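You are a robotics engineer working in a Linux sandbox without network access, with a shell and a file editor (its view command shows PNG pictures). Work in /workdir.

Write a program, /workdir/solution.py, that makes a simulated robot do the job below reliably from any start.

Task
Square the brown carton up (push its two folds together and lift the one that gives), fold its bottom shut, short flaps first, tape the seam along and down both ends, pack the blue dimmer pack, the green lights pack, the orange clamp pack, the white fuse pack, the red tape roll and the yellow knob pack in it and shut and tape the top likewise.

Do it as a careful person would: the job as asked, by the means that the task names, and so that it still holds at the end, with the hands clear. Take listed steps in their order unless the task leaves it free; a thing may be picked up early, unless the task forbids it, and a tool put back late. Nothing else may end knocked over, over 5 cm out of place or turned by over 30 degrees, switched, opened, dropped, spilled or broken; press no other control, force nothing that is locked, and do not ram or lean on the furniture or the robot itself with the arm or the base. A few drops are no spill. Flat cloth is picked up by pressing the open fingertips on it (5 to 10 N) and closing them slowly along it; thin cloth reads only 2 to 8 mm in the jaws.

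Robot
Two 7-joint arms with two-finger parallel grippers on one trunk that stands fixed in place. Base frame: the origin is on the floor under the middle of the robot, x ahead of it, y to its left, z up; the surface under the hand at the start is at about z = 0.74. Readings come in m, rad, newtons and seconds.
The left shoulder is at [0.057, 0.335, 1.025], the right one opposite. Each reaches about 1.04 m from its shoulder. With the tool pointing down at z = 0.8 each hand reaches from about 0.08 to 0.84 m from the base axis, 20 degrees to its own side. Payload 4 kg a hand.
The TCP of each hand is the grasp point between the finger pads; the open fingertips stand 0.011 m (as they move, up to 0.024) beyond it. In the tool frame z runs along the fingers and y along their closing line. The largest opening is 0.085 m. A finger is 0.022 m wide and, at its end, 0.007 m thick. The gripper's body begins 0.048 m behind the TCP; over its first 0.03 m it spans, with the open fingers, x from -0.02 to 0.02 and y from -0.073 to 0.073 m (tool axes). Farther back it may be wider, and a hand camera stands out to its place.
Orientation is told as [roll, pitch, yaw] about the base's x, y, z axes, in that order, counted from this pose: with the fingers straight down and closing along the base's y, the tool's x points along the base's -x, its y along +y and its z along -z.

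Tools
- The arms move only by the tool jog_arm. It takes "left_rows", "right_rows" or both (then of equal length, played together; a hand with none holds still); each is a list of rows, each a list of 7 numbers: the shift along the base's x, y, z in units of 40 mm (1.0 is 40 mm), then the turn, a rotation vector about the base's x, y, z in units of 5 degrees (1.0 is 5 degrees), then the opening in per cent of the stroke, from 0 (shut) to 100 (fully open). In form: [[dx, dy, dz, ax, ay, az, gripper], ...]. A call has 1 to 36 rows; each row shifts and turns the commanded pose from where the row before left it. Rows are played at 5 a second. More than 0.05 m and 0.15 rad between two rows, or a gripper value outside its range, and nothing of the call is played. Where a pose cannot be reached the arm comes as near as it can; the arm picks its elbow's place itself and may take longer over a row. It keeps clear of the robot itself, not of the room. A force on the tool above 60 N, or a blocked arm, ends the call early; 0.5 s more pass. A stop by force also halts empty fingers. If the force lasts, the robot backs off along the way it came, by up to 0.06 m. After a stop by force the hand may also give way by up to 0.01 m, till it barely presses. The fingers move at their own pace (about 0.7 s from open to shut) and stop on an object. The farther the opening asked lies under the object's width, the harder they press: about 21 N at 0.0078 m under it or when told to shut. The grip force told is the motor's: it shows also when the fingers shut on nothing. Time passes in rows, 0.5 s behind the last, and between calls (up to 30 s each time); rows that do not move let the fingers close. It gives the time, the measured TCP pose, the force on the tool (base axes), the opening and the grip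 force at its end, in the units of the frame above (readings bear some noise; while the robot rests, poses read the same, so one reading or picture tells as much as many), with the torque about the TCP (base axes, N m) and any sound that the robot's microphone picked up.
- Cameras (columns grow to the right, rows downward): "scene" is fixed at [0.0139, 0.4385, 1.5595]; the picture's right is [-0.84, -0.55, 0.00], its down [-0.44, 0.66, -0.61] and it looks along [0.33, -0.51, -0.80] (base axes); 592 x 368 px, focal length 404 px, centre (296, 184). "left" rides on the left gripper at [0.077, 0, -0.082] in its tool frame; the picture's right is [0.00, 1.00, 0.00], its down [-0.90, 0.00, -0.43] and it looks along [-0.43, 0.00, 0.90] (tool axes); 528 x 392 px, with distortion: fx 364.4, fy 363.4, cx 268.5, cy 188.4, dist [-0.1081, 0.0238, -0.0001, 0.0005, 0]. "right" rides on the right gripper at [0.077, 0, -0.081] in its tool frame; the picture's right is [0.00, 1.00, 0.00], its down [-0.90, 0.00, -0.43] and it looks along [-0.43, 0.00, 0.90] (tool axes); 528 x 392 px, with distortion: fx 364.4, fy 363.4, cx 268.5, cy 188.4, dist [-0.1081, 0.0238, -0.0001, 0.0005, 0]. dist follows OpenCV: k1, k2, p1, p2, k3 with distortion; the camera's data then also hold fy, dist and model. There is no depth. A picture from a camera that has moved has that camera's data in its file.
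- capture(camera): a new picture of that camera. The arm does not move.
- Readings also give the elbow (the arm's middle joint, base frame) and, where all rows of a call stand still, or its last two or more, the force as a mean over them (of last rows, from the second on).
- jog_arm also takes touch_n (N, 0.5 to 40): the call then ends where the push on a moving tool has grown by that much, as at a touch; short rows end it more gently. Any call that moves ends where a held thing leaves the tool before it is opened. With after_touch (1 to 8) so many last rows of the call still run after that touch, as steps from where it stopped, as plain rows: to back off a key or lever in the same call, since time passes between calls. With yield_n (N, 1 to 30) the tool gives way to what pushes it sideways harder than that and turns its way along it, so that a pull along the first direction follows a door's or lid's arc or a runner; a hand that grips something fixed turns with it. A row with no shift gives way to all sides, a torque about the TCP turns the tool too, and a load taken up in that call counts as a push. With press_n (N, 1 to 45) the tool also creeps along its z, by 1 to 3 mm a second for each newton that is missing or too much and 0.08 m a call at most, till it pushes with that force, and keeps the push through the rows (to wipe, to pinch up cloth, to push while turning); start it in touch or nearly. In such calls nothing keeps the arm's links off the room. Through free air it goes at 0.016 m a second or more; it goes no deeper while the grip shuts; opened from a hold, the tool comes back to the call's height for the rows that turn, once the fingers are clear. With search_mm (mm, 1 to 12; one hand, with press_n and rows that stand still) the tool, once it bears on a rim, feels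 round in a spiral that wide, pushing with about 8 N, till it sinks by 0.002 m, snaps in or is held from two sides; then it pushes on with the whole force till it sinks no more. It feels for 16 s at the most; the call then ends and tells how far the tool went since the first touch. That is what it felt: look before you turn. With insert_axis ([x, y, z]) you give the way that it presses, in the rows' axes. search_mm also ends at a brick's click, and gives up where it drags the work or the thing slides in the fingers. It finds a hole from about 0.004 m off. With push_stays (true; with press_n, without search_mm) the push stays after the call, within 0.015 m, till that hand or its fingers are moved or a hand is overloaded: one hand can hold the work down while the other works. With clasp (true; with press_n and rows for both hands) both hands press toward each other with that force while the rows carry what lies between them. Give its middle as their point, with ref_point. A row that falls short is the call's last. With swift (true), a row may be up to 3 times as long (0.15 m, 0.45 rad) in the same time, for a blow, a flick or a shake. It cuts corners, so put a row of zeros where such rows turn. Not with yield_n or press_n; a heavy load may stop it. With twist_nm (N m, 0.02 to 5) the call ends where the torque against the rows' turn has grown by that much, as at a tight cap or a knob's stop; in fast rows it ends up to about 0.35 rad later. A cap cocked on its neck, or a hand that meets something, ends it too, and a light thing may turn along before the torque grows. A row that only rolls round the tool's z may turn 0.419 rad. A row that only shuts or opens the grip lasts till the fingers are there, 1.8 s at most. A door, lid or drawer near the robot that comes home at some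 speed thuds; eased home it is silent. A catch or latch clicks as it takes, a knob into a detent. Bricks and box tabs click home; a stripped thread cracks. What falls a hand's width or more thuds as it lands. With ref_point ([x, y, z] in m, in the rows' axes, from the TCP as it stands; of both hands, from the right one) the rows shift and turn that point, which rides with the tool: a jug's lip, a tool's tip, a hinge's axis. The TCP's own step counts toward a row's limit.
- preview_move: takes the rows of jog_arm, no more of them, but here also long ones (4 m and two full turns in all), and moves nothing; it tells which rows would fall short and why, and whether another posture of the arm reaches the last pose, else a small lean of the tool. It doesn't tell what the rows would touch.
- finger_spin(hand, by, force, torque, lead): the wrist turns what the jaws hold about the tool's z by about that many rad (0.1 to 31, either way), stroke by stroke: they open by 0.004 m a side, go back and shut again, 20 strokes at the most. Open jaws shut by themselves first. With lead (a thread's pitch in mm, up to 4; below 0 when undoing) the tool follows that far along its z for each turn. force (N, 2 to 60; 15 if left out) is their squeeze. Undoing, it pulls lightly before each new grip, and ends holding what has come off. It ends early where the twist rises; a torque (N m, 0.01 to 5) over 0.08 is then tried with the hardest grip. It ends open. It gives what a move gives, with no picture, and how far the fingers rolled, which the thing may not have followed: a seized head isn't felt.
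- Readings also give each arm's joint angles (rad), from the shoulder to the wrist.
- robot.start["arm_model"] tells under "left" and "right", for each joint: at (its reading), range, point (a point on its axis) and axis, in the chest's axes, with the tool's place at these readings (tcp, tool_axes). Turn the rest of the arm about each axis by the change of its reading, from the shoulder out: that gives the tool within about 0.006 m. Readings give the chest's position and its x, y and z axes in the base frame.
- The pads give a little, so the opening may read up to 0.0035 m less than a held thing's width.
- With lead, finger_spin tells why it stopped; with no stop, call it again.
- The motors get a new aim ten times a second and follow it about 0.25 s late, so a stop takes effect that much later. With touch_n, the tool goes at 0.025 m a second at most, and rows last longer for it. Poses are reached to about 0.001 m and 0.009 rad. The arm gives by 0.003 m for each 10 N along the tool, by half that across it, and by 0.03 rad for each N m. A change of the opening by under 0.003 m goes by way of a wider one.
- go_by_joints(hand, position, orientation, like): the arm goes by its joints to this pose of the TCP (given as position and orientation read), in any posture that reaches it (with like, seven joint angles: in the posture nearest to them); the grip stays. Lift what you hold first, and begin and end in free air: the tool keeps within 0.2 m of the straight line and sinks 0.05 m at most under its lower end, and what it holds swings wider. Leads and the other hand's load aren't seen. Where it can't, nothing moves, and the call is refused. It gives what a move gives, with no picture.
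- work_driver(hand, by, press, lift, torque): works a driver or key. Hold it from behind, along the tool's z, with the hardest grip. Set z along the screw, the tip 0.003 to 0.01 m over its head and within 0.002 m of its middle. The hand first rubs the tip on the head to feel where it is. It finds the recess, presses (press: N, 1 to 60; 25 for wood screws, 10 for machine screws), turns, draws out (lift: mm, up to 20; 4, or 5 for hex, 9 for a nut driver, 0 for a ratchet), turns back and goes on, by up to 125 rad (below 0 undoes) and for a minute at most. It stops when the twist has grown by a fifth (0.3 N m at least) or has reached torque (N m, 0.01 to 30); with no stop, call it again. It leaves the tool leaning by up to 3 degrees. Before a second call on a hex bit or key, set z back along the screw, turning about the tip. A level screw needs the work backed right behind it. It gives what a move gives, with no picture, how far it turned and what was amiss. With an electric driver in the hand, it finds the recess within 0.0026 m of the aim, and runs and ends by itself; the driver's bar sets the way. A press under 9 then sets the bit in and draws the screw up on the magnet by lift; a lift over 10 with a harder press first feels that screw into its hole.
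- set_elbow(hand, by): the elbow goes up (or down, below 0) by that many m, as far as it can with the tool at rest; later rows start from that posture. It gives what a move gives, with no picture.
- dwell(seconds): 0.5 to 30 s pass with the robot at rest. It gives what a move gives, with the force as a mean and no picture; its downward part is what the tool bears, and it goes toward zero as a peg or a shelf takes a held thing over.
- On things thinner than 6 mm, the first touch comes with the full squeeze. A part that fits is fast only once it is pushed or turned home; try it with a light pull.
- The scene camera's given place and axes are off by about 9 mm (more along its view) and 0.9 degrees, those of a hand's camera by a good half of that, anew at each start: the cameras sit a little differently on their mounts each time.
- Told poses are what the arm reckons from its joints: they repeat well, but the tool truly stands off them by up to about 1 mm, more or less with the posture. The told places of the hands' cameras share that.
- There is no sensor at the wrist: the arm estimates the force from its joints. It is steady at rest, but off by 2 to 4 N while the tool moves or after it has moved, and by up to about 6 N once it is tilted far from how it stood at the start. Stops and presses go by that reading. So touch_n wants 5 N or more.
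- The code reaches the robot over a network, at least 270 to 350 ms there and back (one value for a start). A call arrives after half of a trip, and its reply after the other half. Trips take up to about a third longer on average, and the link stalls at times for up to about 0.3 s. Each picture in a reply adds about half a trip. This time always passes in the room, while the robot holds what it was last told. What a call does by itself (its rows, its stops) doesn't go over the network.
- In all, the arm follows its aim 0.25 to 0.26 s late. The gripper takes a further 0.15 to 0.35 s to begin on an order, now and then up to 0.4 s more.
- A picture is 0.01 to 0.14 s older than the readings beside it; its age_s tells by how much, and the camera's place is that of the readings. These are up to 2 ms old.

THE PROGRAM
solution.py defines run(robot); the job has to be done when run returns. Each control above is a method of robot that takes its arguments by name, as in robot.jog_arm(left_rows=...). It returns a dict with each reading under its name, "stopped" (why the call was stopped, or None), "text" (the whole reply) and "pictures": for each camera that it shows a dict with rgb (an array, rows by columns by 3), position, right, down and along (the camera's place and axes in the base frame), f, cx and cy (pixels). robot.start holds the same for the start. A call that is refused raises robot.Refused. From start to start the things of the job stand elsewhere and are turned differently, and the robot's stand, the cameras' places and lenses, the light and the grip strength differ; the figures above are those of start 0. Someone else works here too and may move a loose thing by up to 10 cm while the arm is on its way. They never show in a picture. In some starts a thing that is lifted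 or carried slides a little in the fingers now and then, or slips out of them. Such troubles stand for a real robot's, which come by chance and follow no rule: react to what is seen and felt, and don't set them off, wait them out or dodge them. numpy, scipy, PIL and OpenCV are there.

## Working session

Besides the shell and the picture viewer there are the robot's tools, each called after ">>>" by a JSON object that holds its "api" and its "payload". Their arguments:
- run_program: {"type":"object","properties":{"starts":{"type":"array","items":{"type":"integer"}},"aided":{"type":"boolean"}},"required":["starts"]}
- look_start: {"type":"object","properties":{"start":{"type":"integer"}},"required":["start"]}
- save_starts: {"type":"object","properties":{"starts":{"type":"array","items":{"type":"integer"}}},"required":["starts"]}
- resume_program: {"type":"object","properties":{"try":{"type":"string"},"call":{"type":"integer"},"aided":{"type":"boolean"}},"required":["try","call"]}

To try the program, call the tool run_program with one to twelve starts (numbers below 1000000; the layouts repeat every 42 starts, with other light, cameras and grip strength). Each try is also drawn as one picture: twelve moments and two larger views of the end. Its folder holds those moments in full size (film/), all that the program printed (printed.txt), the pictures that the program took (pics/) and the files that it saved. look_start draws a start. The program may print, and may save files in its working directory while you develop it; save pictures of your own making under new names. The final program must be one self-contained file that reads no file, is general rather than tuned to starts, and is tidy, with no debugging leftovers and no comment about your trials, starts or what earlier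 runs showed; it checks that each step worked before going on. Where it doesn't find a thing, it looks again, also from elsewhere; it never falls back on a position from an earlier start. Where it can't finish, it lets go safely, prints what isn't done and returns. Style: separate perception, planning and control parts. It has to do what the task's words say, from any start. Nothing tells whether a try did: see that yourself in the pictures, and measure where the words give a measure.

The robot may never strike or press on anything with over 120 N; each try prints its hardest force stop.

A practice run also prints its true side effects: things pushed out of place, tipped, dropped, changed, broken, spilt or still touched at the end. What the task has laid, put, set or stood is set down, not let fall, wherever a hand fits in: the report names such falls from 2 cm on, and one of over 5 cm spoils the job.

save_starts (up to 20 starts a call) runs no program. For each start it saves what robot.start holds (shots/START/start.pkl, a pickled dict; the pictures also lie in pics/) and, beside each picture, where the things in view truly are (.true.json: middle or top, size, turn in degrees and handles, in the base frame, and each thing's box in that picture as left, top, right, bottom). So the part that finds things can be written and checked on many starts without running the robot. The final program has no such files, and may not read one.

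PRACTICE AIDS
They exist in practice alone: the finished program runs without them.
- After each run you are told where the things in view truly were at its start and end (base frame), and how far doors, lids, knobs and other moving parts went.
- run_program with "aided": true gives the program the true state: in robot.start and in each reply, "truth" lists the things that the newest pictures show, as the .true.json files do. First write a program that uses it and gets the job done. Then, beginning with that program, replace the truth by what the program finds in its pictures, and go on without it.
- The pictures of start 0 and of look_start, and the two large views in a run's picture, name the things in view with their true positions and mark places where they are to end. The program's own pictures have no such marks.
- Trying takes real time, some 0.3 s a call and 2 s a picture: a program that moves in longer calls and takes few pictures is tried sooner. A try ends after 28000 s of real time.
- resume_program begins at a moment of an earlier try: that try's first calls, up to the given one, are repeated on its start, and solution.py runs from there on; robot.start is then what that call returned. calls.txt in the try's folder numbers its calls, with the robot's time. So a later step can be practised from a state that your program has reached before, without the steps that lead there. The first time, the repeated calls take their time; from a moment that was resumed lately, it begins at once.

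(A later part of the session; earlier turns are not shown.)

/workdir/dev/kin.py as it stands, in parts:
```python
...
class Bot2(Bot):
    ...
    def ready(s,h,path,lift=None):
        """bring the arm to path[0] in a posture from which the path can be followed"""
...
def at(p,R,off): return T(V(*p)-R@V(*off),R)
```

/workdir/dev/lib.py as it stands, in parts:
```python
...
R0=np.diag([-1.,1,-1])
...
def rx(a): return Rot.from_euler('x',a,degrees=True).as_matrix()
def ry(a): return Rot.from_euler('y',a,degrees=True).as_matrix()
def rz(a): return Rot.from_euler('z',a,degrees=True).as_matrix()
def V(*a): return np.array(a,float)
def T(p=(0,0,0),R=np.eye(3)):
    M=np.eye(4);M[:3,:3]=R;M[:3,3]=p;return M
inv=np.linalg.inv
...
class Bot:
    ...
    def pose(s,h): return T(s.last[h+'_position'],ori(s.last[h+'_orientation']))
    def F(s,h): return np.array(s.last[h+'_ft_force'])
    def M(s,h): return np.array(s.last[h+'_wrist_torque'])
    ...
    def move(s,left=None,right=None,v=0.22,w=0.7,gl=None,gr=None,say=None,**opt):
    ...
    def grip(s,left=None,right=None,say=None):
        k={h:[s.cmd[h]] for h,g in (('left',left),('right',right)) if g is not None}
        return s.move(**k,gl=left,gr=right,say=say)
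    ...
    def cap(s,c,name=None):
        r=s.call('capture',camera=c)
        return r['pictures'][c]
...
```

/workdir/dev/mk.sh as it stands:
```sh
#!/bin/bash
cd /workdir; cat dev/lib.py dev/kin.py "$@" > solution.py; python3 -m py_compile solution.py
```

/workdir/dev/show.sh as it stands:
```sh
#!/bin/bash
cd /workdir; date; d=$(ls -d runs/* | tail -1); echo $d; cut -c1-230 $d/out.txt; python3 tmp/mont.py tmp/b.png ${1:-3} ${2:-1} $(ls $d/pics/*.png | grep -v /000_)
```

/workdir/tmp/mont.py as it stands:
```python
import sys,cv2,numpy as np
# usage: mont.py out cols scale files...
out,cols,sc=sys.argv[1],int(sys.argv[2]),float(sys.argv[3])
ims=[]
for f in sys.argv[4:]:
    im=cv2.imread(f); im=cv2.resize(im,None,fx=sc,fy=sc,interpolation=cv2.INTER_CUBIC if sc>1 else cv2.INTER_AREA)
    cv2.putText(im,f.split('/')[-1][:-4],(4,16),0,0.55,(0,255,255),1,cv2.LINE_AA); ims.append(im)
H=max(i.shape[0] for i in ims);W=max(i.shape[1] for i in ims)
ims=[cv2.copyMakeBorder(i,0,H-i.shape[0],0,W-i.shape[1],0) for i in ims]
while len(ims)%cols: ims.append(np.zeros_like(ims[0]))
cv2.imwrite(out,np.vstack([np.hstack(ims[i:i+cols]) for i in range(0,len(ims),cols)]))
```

View /workdir/tmp/b.png

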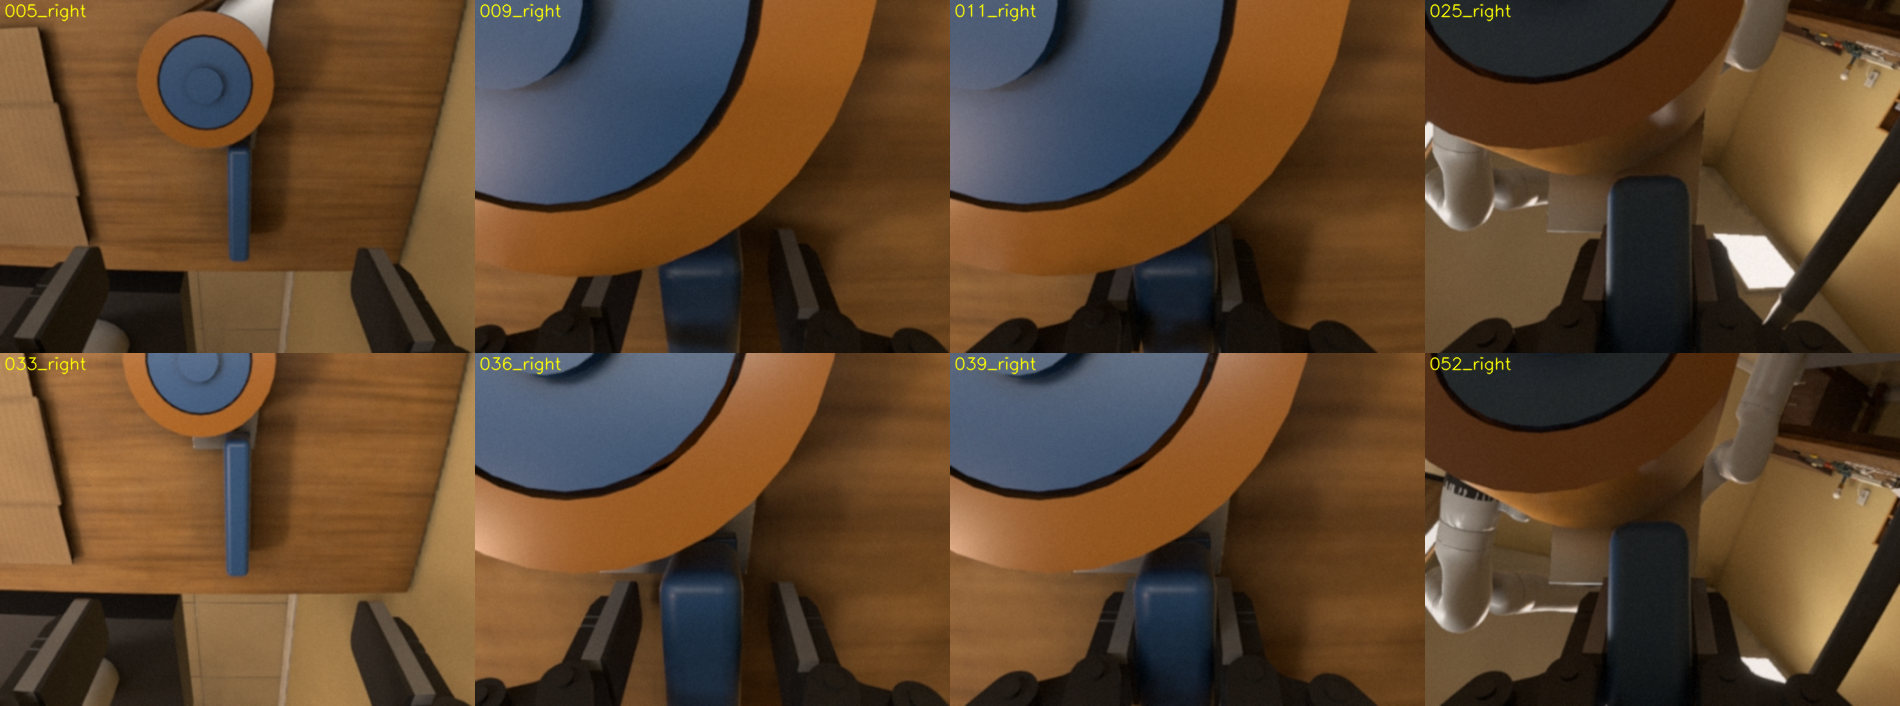

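```bash
cd /workdir; cat > dev/e5.py <<'E'
def main(robot):
    t={x['name']:x for x in robot.start['truth']}
    dy=round((t['carton leaflet']['centre'][1]+0.195)/0.05)*0.05
    b=Bot2(robot,0,dy)
    up=lambda M,z: T([0,0,z])@M
    b.ready("right",[T([0.42,-0.54+dy,0.98],rz(180)@R0),T([0.36,-0.54+dy,0.78],rz(180)@R0)])
    b.cap('right')
    for tau,gx,gz in ((0,-0.186,0.009),(0,-0.199,0.002),(0,-0.21,0.002),(-15,-0.199,0.002),(12,-0.205,0.002),(0,-0.235,0.002),(0,-0.199,-0.004)):
        g=b.truth['blue tape gun']; print(tau,gx,gz)
        GT=T([gx,0.0335,gz],ry(-tau)@rz(180)@R0)
        G0=T(g['centre'],rz(g['yaw']))@T([0.1415,-0.0505,0])
        def rep(t):
            G=b.pose('right')@inv(GT); g=b.truth['blue tape gun']
            c=(inv(G)@[*g['centre'],1])[:3]; h=(inv(G)@[*g['handles'][0],1])[:3]
            print(f'[{b.n}]',t,'F',b.F('right').round(1),'M',b.M('right').round(2),'w',b.last['right_width'],b.last['right_grasp_force'],'gun',c.round(3),h.round(3),'droop %.1f'%np.degrees((h[2]-c[2])/0.094))
        pick=G0@GT
        b.move(right=[up(pick,0.05),pick],gr=55,v=0.15); b.grip(right=0);rep('grip')
        b.move(right=up(pick,0.1),v=0.1);rep('lift')
        b.move(right=[up(pick,0.18),up(pick,0.1)],v=0.22);rep('fast')
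        b.move(right=pick,v=0.08);rep('down')
        b.grip(right=55); b.move(right=up(pick,0.05))
E
dev/mk.sh dev/e5.py
```

```text
(no output)
```

>>> {"api": "run_program", "payload": {"starts": [0], "aided": true}}

```text
start 0: the program ran to its end; ended at 93 s after 51 calls; force stops 0; side effects: none; picture: runs/018_start0/film.png
truly, at the start (base frame, m): brown carton middle [0.379, -0.084, 0.742], turned -75.0 degrees; blue dimmer pack middle [0.465, 0.235, 0.771], turned -89.0 degrees; brown carton inside top [0.336, -0.095, 0.814], turned -75.0 degrees; green lights pack middle [0.464, 0.129, 0.771], turned -93.0 degrees; orange clamp pack middle [0.365, 0.237, 0.766], turned -94.0 degrees; white fuse pack middle [0.364, 0.131, 0.762], turned -87.0 degrees; red tape roll middle [0.267, 0.238, 0.76], turned -91.0 degrees; yellow knob pack middle [0.266, 0.132, 0.765], turned -95.0 degrees; carton leaflet middle [0.656, -0.15, 0.873], turned -91.0 degrees; brown carton back top flap middle [0.499, -0.196, 0.751], turned to -0.1 degrees (shut 90.0, open 0.0); brown carton back wall middle [0.416, -0.219, 0.751], turned to 178.0 degrees (shut 90.0, open 0.0); goods board middle [0.365, 0.185, 0.745], turned -91.0 degrees; brown carton front top flap middle [0.463, -0.061, 0.742], turned to 0.0 degrees (shut 90.0, open 0.0); brown carton back bottom flap middle [0.333, -0.241, 0.751], turned to 0.0 degrees (shut 90.0, open 0.0); brown carton left top flap middle [0.451, -0.033, 0.748], turned to 0.0 degrees (shut 90.0, open 0.0); brown carton left wall middle [0.371, -0.055, 0.748], turned to 2.0 degrees (shut 90.0, open 0.0)
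truly, at the end (base frame, m): brown carton middle [0.379, -0.084, 0.742], turned -75.0 degrees; blue dimmer pack middle [0.465, 0.235, 0.771], turned -89.0 degrees; brown carton inside top [0.336, -0.095, 0.814], turned -75.0 degrees; green lights pack middle [0.464, 0.129, 0.771], turned -93.0 degrees; orange clamp pack middle [0.365, 0.237, 0.766], turned -94.0 degrees; white fuse pack middle [0.364, 0.131, 0.762], turned -87.0 degrees; red tape roll middle [0.267, 0.238, 0.76], turned -91.0 degrees; yellow knob pack middle [0.266, 0.132, 0.765], turned -95.0 degrees; blue tape gun middle [0.417, -0.467, 0.769], turned 11.0 degrees; brown carton back bottom flap middle [0.333, -0.241, 0.751], turned to 0.0 degrees (shut 90.0, open 0.0); brown carton back wall middle [0.416, -0.219, 0.751], turned to 178.0 degrees (shut 90.0, open 0.0); brown carton back top flap middle [0.499, -0.196, 0.751], turned to -0.1 degrees (shut 90.0, open 0.0); goods board middle [0.365, 0.185, 0.745], turned -91.0 degrees; brown carton front bottom flap middle [0.296, -0.106, 0.742], turned to -0.0 degrees (shut 90.0, open 0.0); brown carton left top flap middle [0.451, -0.033, 0.748], turned to 0.0 degrees (shut 90.0, open 0.0); brown carton left wall middle [0.371, -0.055, 0.748], turned to 2.0 degrees (shut 90.0, open 0.0)
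truly, parts that move: brown carton back top flap turns from 90 (shut) to 0 (open) degrees: -0.1 at the start, -0.1 to -0.1 on the way, -0.1 at the end; brown carton back wall turns from 90 (shut) to 0 (open) degrees: 178 at the start, 178 to 178 on the way, 178 at the end; brown carton front top flap turns from 90 (shut) to 0 (open) degrees: 0 at the start, 0 to 0 on the way, 0 at the end; brown carton back bottom flap turns from 90 (shut) to 0 (open) degrees: 0 at the start, 0 to 0 on the way, 0 at the end; brown carton left top flap turns from 90 (shut) to 0 (open) degrees: 0 at the start, 0 to 0 on the way, 0 at the end; brown carton left wall turns from 90 (shut) to 0 (open) degrees: 2 at the start, 2 to 2 on the way, 2 at the end; brown carton right bottom flap turns from 90 (shut) to 0 (open) degrees: -0 at the start, -0 to -0 on the way, -0 at the end; brown carton right wall turns from 90 (shut) to 0 (open) degrees: 2 at the start, 2 to 2 on the way, 2 at the end
```

```bash
cd /workdir; for d in $(ls -d runs/* | tail -1); do echo $d; cut -c1-200 $d/out.txt; done
```

```text
runs/018_start0
0 -0.186 0.009
[4] grip F [-0.8  0.6  2.9] M [ 0.02  0.23 -0.12] w 0.0221 20.9 gun [-0.141  0.051  0.   ] [-0.235  0.034  0.   ] droop -0.1
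[5] lift F [ 0.4  0.1 -4.1] M [-0.05  0.07 -0.06] w 0.0221 21.3 gun [-0.141  0.051 -0.026] [-0.22   0.034  0.024] droop 30.5
[6] fast F [ 0.1  1.  -0.8] M [-0.22 -0.1   0.08] w 0.0221 20.7 gun [-0.141  0.051 -0.027] [-0.219  0.034  0.024] droop 31.2
[7] down F [-0.4  0.8  1.5] M [-0.18 -0.04  0.07] w 0.0221 20.5 gun [-0.14   0.051 -0.   ] [-0.233  0.034  0.   ] droop 0.1
0 -0.199 0.002
[11] grip F [-0.1  0.2 -0.1] M [-0.05  0.06 -0.01] w 0.0221 21.0 gun [-0.141  0.051  0.   ] [-0.235  0.033  0.001] droop 0.0
[12] lift F [-0.2 -0.3 -3.5] M [ 0.05  0.16 -0.05] w 0.0221 21.2 gun [-0.14   0.051 -0.029] [-0.22   0.034  0.02 ] droop 29.8
[13] fast F [-0.6  1.9 -3.6] M [-0.44 -0.05  0.15] w 0.0221 21.1 gun [-0.14   0.051 -0.03 ] [-0.219  0.034  0.02 ] droop 30.1
[14] down F [-1.8  1.8  0.3] M [-0.15 -0.13  0.26] w 0.0221 20.9 gun [-0.14   0.051  0.   ] [-0.234  0.034  0.002] droop 0.9
0 -0.21 0.002
[18] grip F [ 0.4  1.1 -0.8] M [-0.15  0.24  0.03] w 0.0221 20.2 gun [-0.141  0.05   0.001] [-0.235  0.034  0.   ] droop -0.2
[19] lift F [ 0.3  0.8 -3. ] M [-0.17  0.16  0.08] w 0.0221 21.3 gun [-0.141  0.051 -0.032] [-0.223  0.034  0.014] droop 28.0
[20] fast F [-0.3  0.  -0.9] M [-0.17  0.06  0.02] w 0.0221 21.4 gun [-0.141  0.05  -0.033] [-0.223  0.033  0.013] droop 28.0
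[21] down F [-0.4 -0.4 -0.4] M [0.23 0.   0.03] w 0.0221 21.4 gun [-0.141  0.051  0.001] [-0.234  0.034  0.001] droop 0.1
-15 -0.199 0.002
[25] grip F [ 0.1  0.6 -1.1] M [ 0.03  0.42 -0.09] w 0.0221 20.6 gun [-0.139  0.051  0.001] [-0.233  0.034  0.001] droop 0.1
[26] lift F [-0.5  0.  -2.2] M [ 0.04  0.01 -0.06] w 0.0221 20.6 gun [-0.14   0.052 -0.033] [-0.222  0.034  0.014] droop 28.1
[27] fast F [-0.2  0.5 -1.7] M [-0.16 -0.06 -0.01] w 0.0221 20.1 gun [-0.139  0.05  -0.033] [-0.221  0.033  0.013] droop 28.1
[28] down F [0.5 2.2 1.1] M [-0.26  0.07  0.27] w 0.0221 21.2 gun [-0.139  0.052  0.001] [-0.232  0.033  0.001] droop -0.2
12 -0.205 0.002
[32] grip F [ 1.1 -1.  -0.3] M [-0.07  0.39  0.13] w 0.0221 20.9 gun [-0.141  0.051  0.001] [-0.234  0.033  0.001] droop -0.2
[33] lift F [ 0.2  0.6 -5.6] M [-0.19  0.45  0.04] w 0.0221 20.3 gun [-0.138  0.051 -0.021] [-0.224  0.033  0.016] droop 22.7
[34] fast F [-0.3  0.3 -4.8] M [-0.22  0.42  0.09] w 0.0221 20.4 gun [-0.138  0.051 -0.02 ] [-0.224  0.034  0.016] droop 22.5
[35] down F [-0.6  0.6 -0.2] M [-0.27 -0.17  0.1 ] w 0.0221 20.7 gun [-0.14   0.051  0.001] [-0.233  0.034  0.004] droop 1.5
0 -0.235 0.002
[39] grip F [ 0.3  0.9 -0.1] M [-0.05  0.23  0.1 ] w 0.0221 21.1 gun [-0.141  0.051  0.001] [-0.235  0.034  0.001] droop 0.2
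[40] lift F [-0.2 -0.2 -3.4] M [-0.08  0.15  0.1 ] w 0.0221 20.7 gun [-0.143  0.051 -0.039] [-0.227  0.033  0.002] droop 24.6
[41] fast F [ 0.6 -0.4 -2.7] M [-0.01  0.28  0.13] w 0.0221 20.7 gun [-0.143  0.051 -0.039] [-0.227  0.034  0.002] droop 25.2
[42] down F [-1.8 -0.6 -0.4] M [ 0.01 -0.31  0.12] w 0.0221 20.1 gun [-0.141  0.051  0.001] [-0.234  0.033  0.002] droop 0.2
0 -0.199 -0.004
[46] grip F [-0.8 -0.2  3.1] M [-0.19  0.11  0.06] w 0.0216 21.1 gun [-0.141  0.051  0.001] [-0.235  0.034  0.001] droop 0.2
[47] lift F [ 0.6  0.6 -5.4] M [-0.18  0.37  0.05] w 0.0216 20.5 gun [-0.139  0.051 -0.026] [-0.222  0.033  0.019] droop 27.6
[48] fast F [ 0.8  0.  -4.1] M [0.   0.52 0.06] w 0.0216 20.4 gun [-0.14   0.051 -0.026] [-0.221  0.034  0.019] droop 27.5
[49] down F [-0.2  0.8 -0.9] M [-0.26 -0.1   0.02] w 0.0216 21.4 gun [-0.14   0.051  0.   ] [-0.234  0.033  0.002] droop 1.2
```

```bash
cd /workdir; cat > dev/gun.py <<'E'
up=lambda M,z: T([0,0,z])@M
def gun_on_table(b):
    g=b.truth['blue tape gun']; return T(g['centre'],rz(g['yaw']))@T([0.1415,-0.0505,0])
def gun_in_hand(b,GT):
    """tool pose in the gun frame, from the truth"""
    G=b.pose('right')@inv(GT); g=b.truth['blue tape gun']
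    c=(inv(G)@[*g['centre'],1])[:3]; h=(inv(G)@[*g['handles'][0],1])[:3]
    a=np.degrees(np.arctan2(h[2]-c[2],c[0]-h[0])); m=(c+h)/2
    D=T([m[0],0,m[2]],ry(a))@T([0.1885,0,0])
    out=inv(D)@GT
    print('   in hand: turned %.1f'%a,'tcp',out[:3,3].round(4),'tau %.1f'%np.degrees(np.arcsin(out[0,2])),'y',c[1].round(4),h[1].round(4))
    return out
E
cat > dev/e4.py <<'E'
def main(robot):
    b=Bot2(robot)
    RL=lambda a: rx(-a)@rz(-90)@R0
    lo=(0.011,0,0.011)
    GP=T([-0.198,0.0335,0.0],ry(-12)@rz(180)@R0)
    GT=T([-0.205,0.0335,-0.004],ry(-36)@rz(180)@R0)
    G0=T([0.5515,-0.5755,0.769])
    psi=20; C=V(0.38,-0.25,0.7525)
    def W(x,z,phi): return T(C+rz(psi)@V(x,0,z+0.012),rz(psi)@ry(phi)@rx(90))@GT
    pick=G0@GP
    path=[up(pick,0.12),pick,up(pick,0.22),W(0.05,0.15,70),W(0.05,0,60),W(-0.06,0,60),W(-0.06,0.06,60),W(-0.06,0.06,130)]
    b.ready('right',path)
    b.ready('left',[at([0.38,-0.1,0.9],RL(20),lo),at([0.38,-0.1,0.75],RL(20),lo)])
    b.move(right=pick,gr=55,v=0.1); b.cap('right'); b.grip(right=0,say='grip')
    b.move(right=up(pick,0.22),v=0.1)
    GT=gun_in_hand(b,GP)
    b.move(right=[W(0.05,0.15,70)],say='work')
    b.move(left=at([0.38,-0.1,0.746],RL(20),lo),v=0.1,say='hold')
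    b.move(right=W(0.05,0.015,60),v=0.1)
    b.cap('scene');b.cap('right')
    seen=set(b.truth)
    def rep(t):
        G=b.pose('right')@inv(GT); g=b.truth['blue tape gun']
        print(f'[{b.n}]',t,'roller',(rz(-psi)@(G[:3,3]-C)*1000).round(1),'F',(rz(-psi)@b.F('right')).round(1),'M',(rz(-psi)@b.M('right')).round(2),'w',b.last['right_width'],b.last['right_grasp_force'],'gun',(inv(G)@[*g['centre'],1])[:3].round(3),'FL',b.F('left'))
        for n in set(b.truth)-seen: print('   ',b.truth[n])
    GT=gun_in_hand(b,GT)
    rep('above')
    for z in (0.005,0,-0.003,-0.006):
        b.move(right=W(0.05,z,60),v=0.02);rep(f'z{z}')
    for x in (0.04,0.02,0,-0.03):
        b.move(right=W(x,-0.006,60),v=0.03);rep(f'x{x}')
    b.cap('scene');rep('')
    for x,z in ((-0.035,0.005),(-0.05,0.02),(-0.07,0.035)):
        b.move(right=W(x,z,60),v=0.03);rep(f'lift{z}')
    b.cap('scene')
    for phi in (90,110,130):
        b.move(right=W(-0.07,0.035+(phi-60)*0.0003,phi),v=0.06);rep(f'phi{phi}')
        b.cap('scene')
    for z in (0.08,0.11):
        b.move(right=W(-0.07,z,130),v=0.03);rep(f'up{z}')
    b.cap('scene');rep('')
E
dev/mk.sh dev/gun.py dev/e4.py
```

```text
(no output)
```

>>> {"api": "run_program", "payload": {"starts": [19], "aided": true}}

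```text
start 19: the program ran to its end; ended at 31 s after 12 calls; force stops 0; side effects: none; picture: runs/019_start19/film.png
truly, at the start (base frame, m): brown carton middle [0.37, -0.125, 0.742], turned -90.0 degrees; blue dimmer pack middle [0.49, 0.192, 0.771], turned -88.0 degrees; brown carton inside top [0.325, -0.125, 0.813], turned -90.0 degrees; green lights pack middle [0.49, 0.086, 0.771], turned -92.0 degrees; orange clamp pack middle [0.39, 0.192, 0.766], turned -93.0 degrees; white fuse pack middle [0.39, 0.086, 0.762], turned -86.0 degrees; red tape roll middle [0.292, 0.192, 0.76], turned -90.0 degrees; yellow knob pack middle [0.292, 0.086, 0.765], turned -94.0 degrees; carton leaflet middle [0.66, -0.195, 0.873], turned -90.0 degrees; brown carton back top flap middle [0.456, -0.265, 0.751], turned to 0.0 degrees (shut 90.0, open 0.0); brown carton back wall middle [0.37, -0.265, 0.751], turned to 178.0 degrees (shut 90.0, open 0.0); brown carton front top flap middle [0.456, -0.125, 0.742], turned to 0.0 degrees (shut 90.0, open 0.0); brown carton left top flap middle [0.452, -0.095, 0.748], turned to 0.0 degrees (shut 90.0, open 0.0); brown carton left wall middle [0.37, -0.095, 0.748], turned to 2.0 degrees (shut 90.0, open 0.0); goods board middle [0.39, 0.14, 0.745], turned -90.0 degrees; brown carton back bottom flap middle [0.284, -0.265, 0.751], turned to 0.0 degrees (shut 90.0, open 0.0)
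truly, at the end (base frame, m): brown carton middle [0.37, -0.125, 0.742], turned -90.0 degrees; blue dimmer pack middle [0.49, 0.192, 0.771], turned -88.0 degrees; brown carton inside top [0.325, -0.125, 0.813], turned -90.0 degrees; green lights pack middle [0.49, 0.086, 0.771], turned -92.0 degrees; orange clamp pack middle [0.39, 0.192, 0.766], turned -93.0 degrees; white fuse pack middle [0.39, 0.086, 0.762], turned -86.0 degrees; red tape roll middle [0.292, 0.192, 0.76], turned -90.0 degrees; yellow knob pack middle [0.292, 0.086, 0.765], turned -94.0 degrees; brown carton left wall middle [0.37, -0.095, 0.748], turned to 2.0 degrees (shut 90.0, open 0.0); brown carton left top flap middle [0.452, -0.095, 0.748], turned to 0.0 degrees (shut 90.0, open 0.0); brown carton front top flap middle [0.456, -0.125, 0.742], turned to 0.0 degrees (shut 90.0, open 0.0); brown carton left bottom flap middle [0.288, -0.095, 0.748], turned to 0.0 degrees (shut 90.0, open 0.0); brown carton front bottom flap middle [0.284, -0.125, 0.742], turned to 0.0 degrees (shut 90.0, open 0.0); brown carton back wall middle [0.37, -0.265, 0.751], turned to 178.0 degrees (shut 90.0, open 0.0); brown carton back top flap middle [0.456, -0.265, 0.751], turned to 0.0 degrees (shut 90.0, open 0.0); brown carton back bottom flap middle [0.284, -0.265, 0.751], turned to 0.0 degrees (shut 90.0, open 0.0)
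truly, parts that move: brown carton back top flap turns from 90 (shut) to 0 (open) degrees: 0 at the start, 0 to 0 on the way, 0 at the end; brown carton back wall turns from 90 (shut) to 0 (open) degrees: 178 at the start, 178 to 178 on the way, 178 at the end; brown carton front top flap turns from 90 (shut) to 0 (open) degrees: 0 at the start, 0 to 0 on the way, 0 at the end; brown carton left top flap turns from 90 (shut) to 0 (open) degrees: 0 at the start, 0 to 0 on the way, 0 at the end; brown carton left wall turns from 90 (shut) to 0 (open) degrees: 2 at the start, 2 to 2 on the way, 2 at the end; brown carton back bottom flap turns from 90 (shut) to 0 (open) degrees: 0 at the start, 0 to 0 on the way, 0 at the end; brown carton left bottom flap turns from 90 (shut) to 0 (open) degrees: 0 at the start, 0 to 0 on the way, 0 at the end; brown carton front bottom flap turns from 90 (shut) to 0 (open) degrees: 0 at the start, 0 to 0 on the way, 0 at the end
```

```bash
cd /workdir; dev/show.sh 3 1
```

```text
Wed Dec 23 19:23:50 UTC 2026
runs/019_start19
posture right [-1.45  0.41 -0.91  2.15  0.37  0.58  0.32] cost 1.7 clear 0.068 margin 0.24 jump 0.16 transit 0.126 sink 0.000 (direct 231.1)
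posture left [ 1.04  0.53  0.35  1.7   2.52 -0.79  1.23] cost 1.1 clear 0.093 margin 0.53 jump 0.06 transit 0.125 sink 0.000 (direct 104.5)
  joints None [ 0.677  0.532 -0.003  1.566  1.689 -0.045  1.759] [ 0.676   0.5322 -0.0031  1.5626  1.7982 -0.0513  1.6534]
[9] grip right p [ 0.3536 -0.5417  0.7692] err [0.1 0.3 0.2] [-0.1 -0.   0.1] F [-2.6 -0.1 -0.1] M [ 0.12 -0.09  0.17] w 0.0221 32.8 el [ 0.18 -0.54  1.37]
  STOP stopped in row 11 (right hand): the held thing left the tool; the commanded pose is now the measured one
   in hand: turned 0.1 tcp [-0.1529  0.0335  0.22  ] tau 12.1 y 0.0076 -0.0073
  STOP stopped in row 10 (right hand): the arm was blocked; the commanded pose is now the measured one
Traceback (most recent call last):
  File "solution.py", line 95, in run
    try: main(robot)
         ~~~~^^^^^^^
  File "solution.py", line 232, in main
    b.move(right=[W(0.05,0.15,70)],say='work')
    ~~~~~~^^^^^^^^^^^^^^^^^^^^^^^^^^^^^^^^^^^^
  File "solution.py", line 63, in move
    if 'blocked' in r['stopped']: raise RuntimeError(r['stopped'])
                                  ^^^^^^^^^^^^^^^^^^^^^^^^^^^^^^^^
RuntimeError: stopped in row 10 (right hand): the arm was blocked; the commanded pose is now the measured one
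```

View /workdir/tmp/b.png

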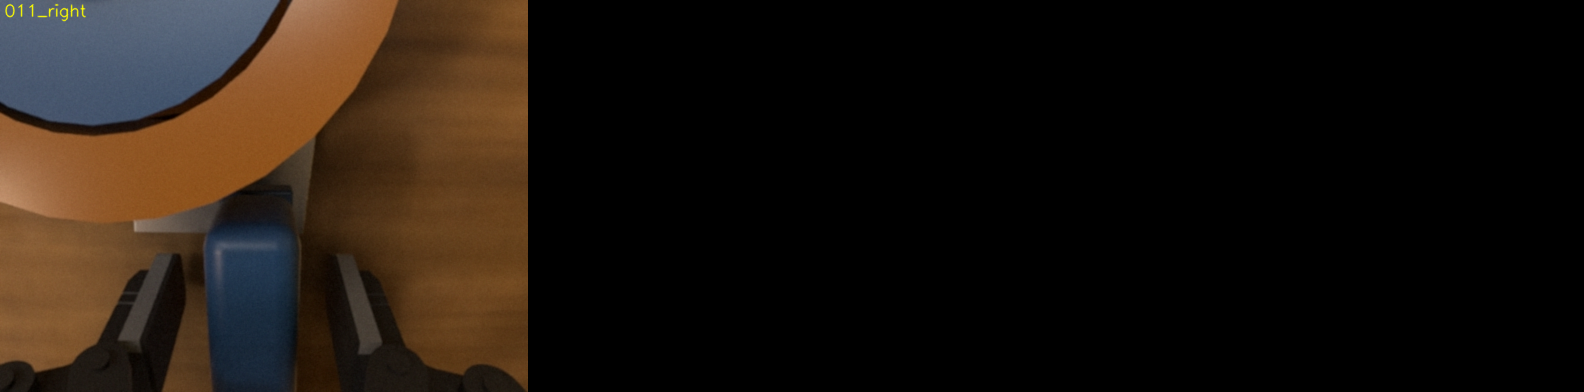

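View /workdir/runs/019_start19/film.png

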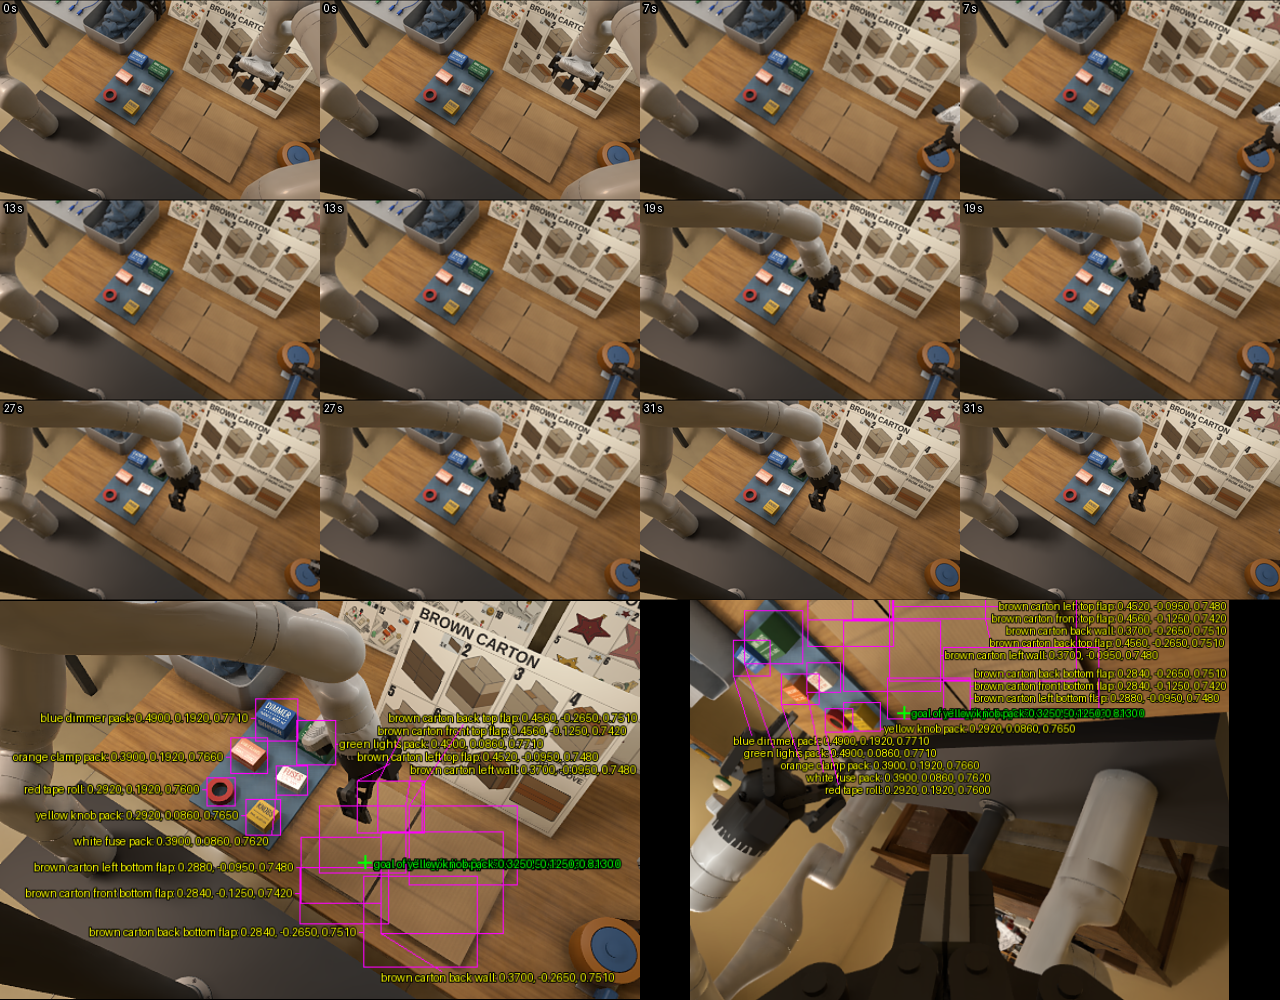

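```bash
cd /workdir; cat > dev/log.py <<'E'
import sys,glob,numpy as np
from numpy import array,float64
d=sorted(glob.glob('runs/*'))[-1] if len(sys.argv)<4 else sys.argv[3]
a,b=int(sys.argv[1]),int(sys.argv[2])
for l in open(d+'/log.txt'):
    n,name,k,r=eval(l)
    if a<=n<=b:
        print(n,name,r['t'],r['stopped'])
        for h in ('left','right'): print('  ',h,r[h+'_position'],r[h+'_orientation'],'F',r[h+'_ft_force'],'w',r[h+'_width'],r[h+'_grasp_force'],'q',r[h+'_joint angles'])
        for x in r:
            if 'sound' in x or 'heard' in x: print('  ',x,r[x])
        for t in r.get('truth') or []:
            if 'gun' in t['name']: print('  ',t)
E
python3 dev/log.py 7 13
```

```text
7 jog_arm 21.5 None
   left [0.3801, -0.1067, 0.914] [-0.002, -0.352, -1.569] F [0.6, -1.5, -1.8] w 0.0852 0.0 q [1.033, 0.524, 0.347, 1.702, 2.52, -0.791, 1.23]
   right [0.3541, -0.5416, 0.7691] [0.0, 0.211, -3.138] F [-0.6, -0.6, -1.0] w 0.0473 0.0 q [-1.025, 0.625, -0.37, 2.29, 0.611, 0.126, 0.14]
   {'name': 'blue tape gun', 'centre': [0.41, -0.525, 0.769], 'size': [0.307, 0.125, 0.058], 'yaw': 0.0, 'tilt': 0, 'foot_top_z': [0.74, 0.798], 'handles': [[0.316, -0.542, 0.769]]}
9 jog_arm 24.3 None
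   left [0.3801, -0.1067, 0.914] [-0.002, -0.352, -1.569] F [0.7, -1.1, -1.7] w 0.0852 0.1 q [1.033, 0.525, 0.347, 1.7, 2.52, -0.791, 1.23]
   right [0.3536, -0.5417, 0.7692] [0.002, 0.21, -3.14] F [-2.6, -0.1, -0.1] w 0.0221 32.8 q [-1.021, 0.623, -0.367, 2.29, 0.611, 0.124, 0.138]
   {'name': 'blue tape gun', 'centre': [0.409, -0.524, 0.769], 'size': [0.307, 0.125, 0.058], 'yaw': 0.0, 'tilt': 0, 'foot_top_z': [0.74, 0.798], 'handles': [[0.316, -0.542, 0.769]]}
10 jog_arm 27.2 stopped in row 11 (right hand): the held thing left the tool; the commanded pose is now the measured one
   left [0.3803, -0.1066, 0.9138] [-0.002, -0.35, -1.569] F [0.7, -2.1, -2.7] w 0.0852 0.1 q [1.033, 0.525, 0.347, 1.702, 2.52, -0.791, 1.23]
   right [0.3539, -0.5405, 0.9463] [0.007, 0.211, -3.136] F [0.3, -0.5, -2.5] w 0.0 26.5 q [-1.6, 0.293, -1.044, 2.059, 0.204, 0.759, 0.468]
   {'name': 'blue tape gun', 'centre': [0.365, -0.569, 0.769], 'size': [0.307, 0.125, 0.058], 'yaw': -2.0, 'tilt': 0, 'foot_top_z': [0.74, 0.798], 'handles': [[0.271, -0.584, 0.769]]}
11 jog_arm 28.4 None
   left [0.3802, -0.1067, 0.9139] [-0.002, -0.352, -1.569] F [1.4, -1.7, -1.6] w 0.0852 0.0 q [1.033, 0.525, 0.347, 1.7, 2.52, -0.792, 1.23]
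   right [0.3535, -0.5427, 0.9889] [0.002, 0.211, -3.14] F [-1.1, 1.2, -0.3] w 0.0 27.0 q [-1.698, 0.223, -1.108, 1.963, 0.101, 0.906, 0.564]
   {'name': 'blue tape gun', 'centre': [0.365, -0.569, 0.769], 'size': [0.307, 0.125, 0.058], 'yaw': -2.0, 'tilt': 0, 'foot_top_z': [0.74, 0.798], 'handles': [[0.271, -0.584, 0.769]]}
12 jog_arm 31.2 stopped in row 10 (right hand): the arm was blocked; the commanded pose is now the measured one
   left [0.3803, -0.1066, 0.914] [-0.002, -0.352, -1.569] F [1.1, -1.0, -0.9] w 0.0852 0.0 q [1.033, 0.524, 0.347, 1.7, 2.52, -0.791, 1.23]
   right [0.4342, -0.4826, 1.0406] [-0.576, -0.632, 2.812] F [-3.2, -1.2, -0.4] w 0.0 26.5 q [-0.986, 0.862, -0.756, 1.075, -0.07, 1.944, -0.264]
```

```bash
cd /workdir; python3 - <<'E'
s=open('dev/e4.py').read()
s=s.replace("""    b.move(right=up(pick,0.22),v=0.1)
    GT=gun_in_hand(b,GP)
""","""    for z in (0.04,0.08,0.1,0.12,0.14,0.17,0.22):
        b.move(right=up(pick,z),v=0.1)
        GT=gun_in_hand(b,GP); print(z,b.last['right_width'],b.last['right_grasp_force'],b.truth['blue tape gun']['foot_top_z'])
        if b.last['right_width']<0.01: return
""")
open('dev/e4.py','w').write(s)
E
dev/mk.sh dev/gun.py dev/e4.py
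```

```text
(no output)
```

>>> {"api": "run_program", "payload": {"starts": [19], "aided": true}}

```text
start 19: the program ran to its end; ended at 72 s after 43 calls; force stops 0; side effects: carton left is still touched; carton left top is still touched; ct gun is still touched; picture: runs/020_start19/film.png
truly, at the start (base frame, m): brown carton middle [0.37, -0.125, 0.742], turned -90.0 degrees; blue dimmer pack middle [0.49, 0.192, 0.771], turned -88.0 degrees; brown carton inside top [0.325, -0.125, 0.813], turned -90.0 degrees; green lights pack middle [0.49, 0.086, 0.771], turned -92.0 degrees; orange clamp pack middle [0.39, 0.192, 0.766], turned -93.0 degrees; white fuse pack middle [0.39, 0.086, 0.762], turned -86.0 degrees; red tape roll middle [0.292, 0.192, 0.76], turned -90.0 degrees; yellow knob pack middle [0.292, 0.086, 0.765], turned -94.0 degrees; carton leaflet middle [0.66, -0.195, 0.873], turned -90.0 degrees; brown carton back top flap middle [0.456, -0.265, 0.751], turned to 0.0 degrees (shut 90.0, open 0.0); brown carton back wall middle [0.37, -0.265, 0.751], turned to 178.0 degrees (shut 90.0, open 0.0); brown carton front top flap middle [0.456, -0.125, 0.742], turned to 0.0 degrees (shut 90.0, open 0.0); brown carton left top flap middle [0.452, -0.095, 0.748], turned to 0.0 degrees (shut 90.0, open 0.0); brown carton left wall middle [0.37, -0.095, 0.748], turned to 2.0 degrees (shut 90.0, open 0.0); goods board middle [0.39, 0.14, 0.745], turned -90.0 degrees; brown carton back bottom flap middle [0.284, -0.265, 0.751], turned to 0.0 degrees (shut 90.0, open 0.0)
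truly, at the end (base frame, m): brown carton middle [0.371, -0.125, 0.742], turned -90.0 degrees; blue dimmer pack middle [0.49, 0.192, 0.771], turned -88.0 degrees; brown carton inside top [0.326, -0.125, 0.813], turned -90.0 degrees; green lights pack middle [0.49, 0.086, 0.771], turned -92.0 degrees; orange clamp pack middle [0.39, 0.192, 0.766], turned -93.0 degrees; white fuse pack middle [0.39, 0.086, 0.762], turned -86.0 degrees; red tape roll middle [0.292, 0.192, 0.76], turned -90.0 degrees; yellow knob pack middle [0.292, 0.086, 0.765], turned -94.0 degrees; brown carton left wall middle [0.371, -0.095, 0.748], turned to 2.0 degrees (shut 90.0, open 0.0); brown carton left top flap middle [0.453, -0.095, 0.748], turned to 0.3 degrees (shut 90.0, open 0.0); brown carton front top flap middle [0.457, -0.125, 0.742], turned to 0.0 degrees (shut 90.0, open 0.0); blue tape gun middle [0.433, -0.23, 0.947], turned -162.0 degrees; brown carton left bottom flap middle [0.288, -0.095, 0.748], turned to 0.0 degrees (shut 90.0, open 0.0); brown carton front bottom flap middle [0.284, -0.125, 0.742], turned to 0.1 degrees (shut 90.0, open 0.0); brown carton back wall middle [0.37, -0.265, 0.751], turned to 178.0 degrees (shut 90.0, open 0.0); brown carton back top flap middle [0.457, -0.265, 0.75], turned to 0.4 degrees (shut 90.0, open 0.0)
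truly, parts that move: brown carton back top flap turns from 90 (shut) to 0 (open) degrees: 0 at the start, 0 to 0.5 on the way, 0.4 at the end; brown carton back wall turns from 90 (shut) to 0 (open) degrees: 178 at the start, 178 to 178 on the way, 178 at the end; brown carton front top flap turns from 90 (shut) to 0 (open) degrees: 0 at the start, 0 to 0.1 on the way, 0 at the end; brown carton left top flap turns from 90 (shut) to 0 (open) degrees: 0 at the start, 0 to 0.3 on the way, 0.3 at the end; brown carton left wall turns from 90 (shut) to 0 (open) degrees: 2 at the start, 2 to 2 on the way, 2 at the end; brown carton back bottom flap turns from 90 (shut) to 0 (open) degrees: 0 at the start, 0 to 0 on the way, 0 at the end; brown carton left bottom flap turns from 90 (shut) to 0 (open) degrees: 0 at the start, 0 to 0 on the way, 0 at the end; brown carton front bottom flap turns from 90 (shut) to 0 (open) degrees: 0 at the start, 0 to 0.1 on the way, 0.1 at the end
```

```bash
cd /workdir; dev/show.sh 3 1
```

```text
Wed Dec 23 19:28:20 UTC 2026
runs/020_start19
posture right [-1.45  0.41 -0.91  2.15  0.37  0.58  0.32] cost 1.7 clear 0.068 margin 0.24 jump 0.16 transit 0.126 sink 0.000 (direct 231.1)
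posture left [ 1.04  0.53  0.35  1.7   2.52 -0.79  1.23] cost 1.1 clear 0.093 margin 0.53 jump 0.06 transit 0.125 sink 0.000 (direct 104.5)
  joints None [ 0.667  0.532 -0.021  1.566  1.653 -0.037  1.803] [ 0.676   0.5322 -0.0031  1.5626  1.7982 -0.0513  1.6534]
[9] grip right p [ 0.3532 -0.5413  0.7696] err [-0.3  0.7  0.6] [-0.1  0.2  0.2] F [-2.  -0.2 -0.7] M [ 0.01 -0.48  0.19] w 0.0221 33.0 el [ 0.18 -0.54  1.37]
   in hand: turned 0.5 tcp [-0.1979  0.0335  0.0006] tau 12.5 y 0.0507 0.0339
0.04 0.0221 32.8 [0.776, 0.839]
   in hand: turned -0.2 tcp [-0.1979  0.0335  0.0006] tau 11.8 y 0.0503 0.0335
0.08 0.0221 32.7 [0.819, 0.879]
   in hand: turned -0.0 tcp [-0.1978  0.0335  0.0003] tau 12.0 y 0.0502 0.0336
0.1 0.0221 33.0 [0.839, 0.898]
   in hand: turned 0.6 tcp [-0.1978  0.0335  0.0006] tau 12.6 y 0.0509 0.0341
0.12 0.0221 33.0 [0.859, 0.918]
   in hand: turned -0.0 tcp [-0.1981  0.0335  0.0006] tau 12.0 y 0.0505 0.0337
0.14 0.0221 32.5 [0.879, 0.937]
   in hand: turned 0.1 tcp [-0.1981  0.0335  0.0005] tau 12.1 y 0.0511 0.0333
0.17 0.0221 33.0 [0.909, 0.968]
   in hand: turned 0.1 tcp [-0.1981  0.0335  0.0008] tau 12.1 y 0.0506 0.0338
0.22 0.0221 32.4 [0.96, 1.018]
[17] work right p [ 0.3948 -0.2458  1.1125] err [1.6 0.3 0.4] [-0.1 -0.2  0.1] F [-0.2 -0.7 -4.9] M [-0.08  0.25  0.2 ] w 0.0221 33.2 el [ 0.21 -0.57  1.33]
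[18] hold left p [ 0.3794 -0.1071  0.7633] err [-0.6 -0.5  3.2] [-0.1  0.1  0.2] F [-2.6  0.1  7.4] M [0.09 0.06 0.08] w 0.0857 0.8 el [0.26 0.11 1.32]
   in hand: turned 0.4 tcp [-0.1978  0.0335  0.0006] tau 12.5 y 0.0504 0.0332
[21] above roller [50.7  2.5 27.8] F [-1.6 -0.6 -4.1] M [-0.1   0.31  0.06] w 0.0221 33.1 gun [-0.141  0.05  -0.   ] FL [-1.9 -0.6  7. ]
[22] z0.005 roller [51.1  1.5 17.8] F [-1.9 -2.2 -3.7] M [-0.18  0.3   0.02] w 0.0221 32.9 gun [-0.141  0.051 -0.   ] FL [-1.6 -1.   7. ]
[23] z0 roller [50.6  1.8 13. ] F [ 0.7 -1.  -3.6] M [-0.16  0.29  0.39] w 0.0221 32.3 gun [-0.141  0.051  0.   ] FL [-1.9 -0.9  7.4]
[24] z-0.003 roller [51.4  2.2 11.5] F [-0.2 -2.7  1. ] M [ 0.07 -0.02  0.27] w 0.0221 32.6 gun [-0.142  0.051  0.001] FL [-1.8 -1.1  7.3]
[25] z-0.006 roller [53.3  2.5 11.1] F [-2.2 -2.1  6.3] M [-0.16 -0.23 -0.05] w 0.0221 32.6 gun [-0.142  0.05   0.001] FL [-1.7 -0.7  6.8]
[26] x0.04 roller [45.7  2.3 10.8] F [-0.9  0.4  4.6] M [-0.15 -0.62  0.04] w 0.0221 33.1 gun [-0.142  0.051  0.   ] FL [-1.6 -0.6  6.5]
[27] x0.02 roller [24.8  1.7 10.7] F [0.6 0.7 3.6] M [-0.02 -0.52  0.12] w 0.0221 32.9 gun [-0.142  0.051  0.   ] FL [-1.6 -0.3  6.6]
[28] x0 roller [ 5.2  1.6 10.6] F [-1.7  0.6  3.4] M [ 0.01 -0.67 -0.16] w 0.0221 32.9 gun [-0.142  0.051  0.001] FL [-1.6  0.3  7.4]
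[29] x-0.03 roller [-24.    1.7  10.6] F [0.2 1.  3.8] M [ 0.17 -0.62 -0.04] w 0.0221 32.8 gun [-0.142  0.052  0.   ] FL [-1.5 -0.8  7.6]
[30]  roller [-24.    1.7  10.6] F [0.2 1.  3.8] M [ 0.17 -0.62 -0.04] w 0.0221 32.8 gun [-0.142  0.052  0.   ] FL [-1.5 -0.8  7.6]
[31] lift0.005 roller [-35.6   0.8  17.4] F [-2.1  0.7 -3.5] M [-0.17  0.36 -0.06] w 0.0221 33.1 gun [-0.142  0.051  0.   ] FL [-1.6 -0.6  7.6]
[32] lift0.02 roller [-50.1   0.7  33.2] F [ 0.3  0.8 -3.9] M [-0.27  0.34  0.24] w 0.0221 32.5 gun [-0.142  0.051  0.   ] FL [-1.  -0.6  7.2]
[33] lift0.035 roller [-70.5   1.   47.9] F [-0.4 -0.5 -5.4] M [0.12 0.33 0.27] w 0.0221 32.4 gun [-0.141  0.051  0.   ] FL [-0.9 -1.1  7.1]
[35] phi90 roller [-68.7   0.6  56.7] F [-0.8 -0.4 -3.4] M [-0.34  0.06  0.25] w 0.0221 33.0 gun [-0.136  0.05  -0.   ] FL [ 0.2 -1.9  7.8]
[37] phi110 roller [-69.5   0.2  62.8] F [-2.8  1.6 -6.5] M [ 0.16 -0.02 -0.19] w 0.0221 33.0 gun [-0.136  0.05  -0.001] FL [-0.5 -0.4  7.1]
[39] phi130 roller [-70.   -0.2  68.9] F [-2.2 -0.1 -4.3] M [-0.19 -0.   -0.16] w 0.0221 32.6 gun [-0.136  0.051 -0.001] FL [-0.5 -0.3  7.8]
[41] up0.08 roller [-69.   -0.2  93. ] F [-1.6  0.2 -5.4] M [-0.04 -0.01 -0.05] w 0.0221 33.3 gun [-0.136  0.05  -0.   ] FL [0.  0.  8.7]
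[42] up0.11 roller [-69.7  -0.9 123.3] F [ 0.2 -0.3 -4.1] M [-0.17  0.02  0.2 ] w 0.0221 32.6 gun [-0.136  0.051 -0.001] FL [0.  0.2 8.7]
[43]  roller [-69.7  -0.9 123.3] F [ 0.2 -0.3 -4.1] M [-0.17  0.02  0.2 ] w 0.0221 32.6 gun [-0.136  0.051 -0.001] FL [0.  0.2 8.7]
```

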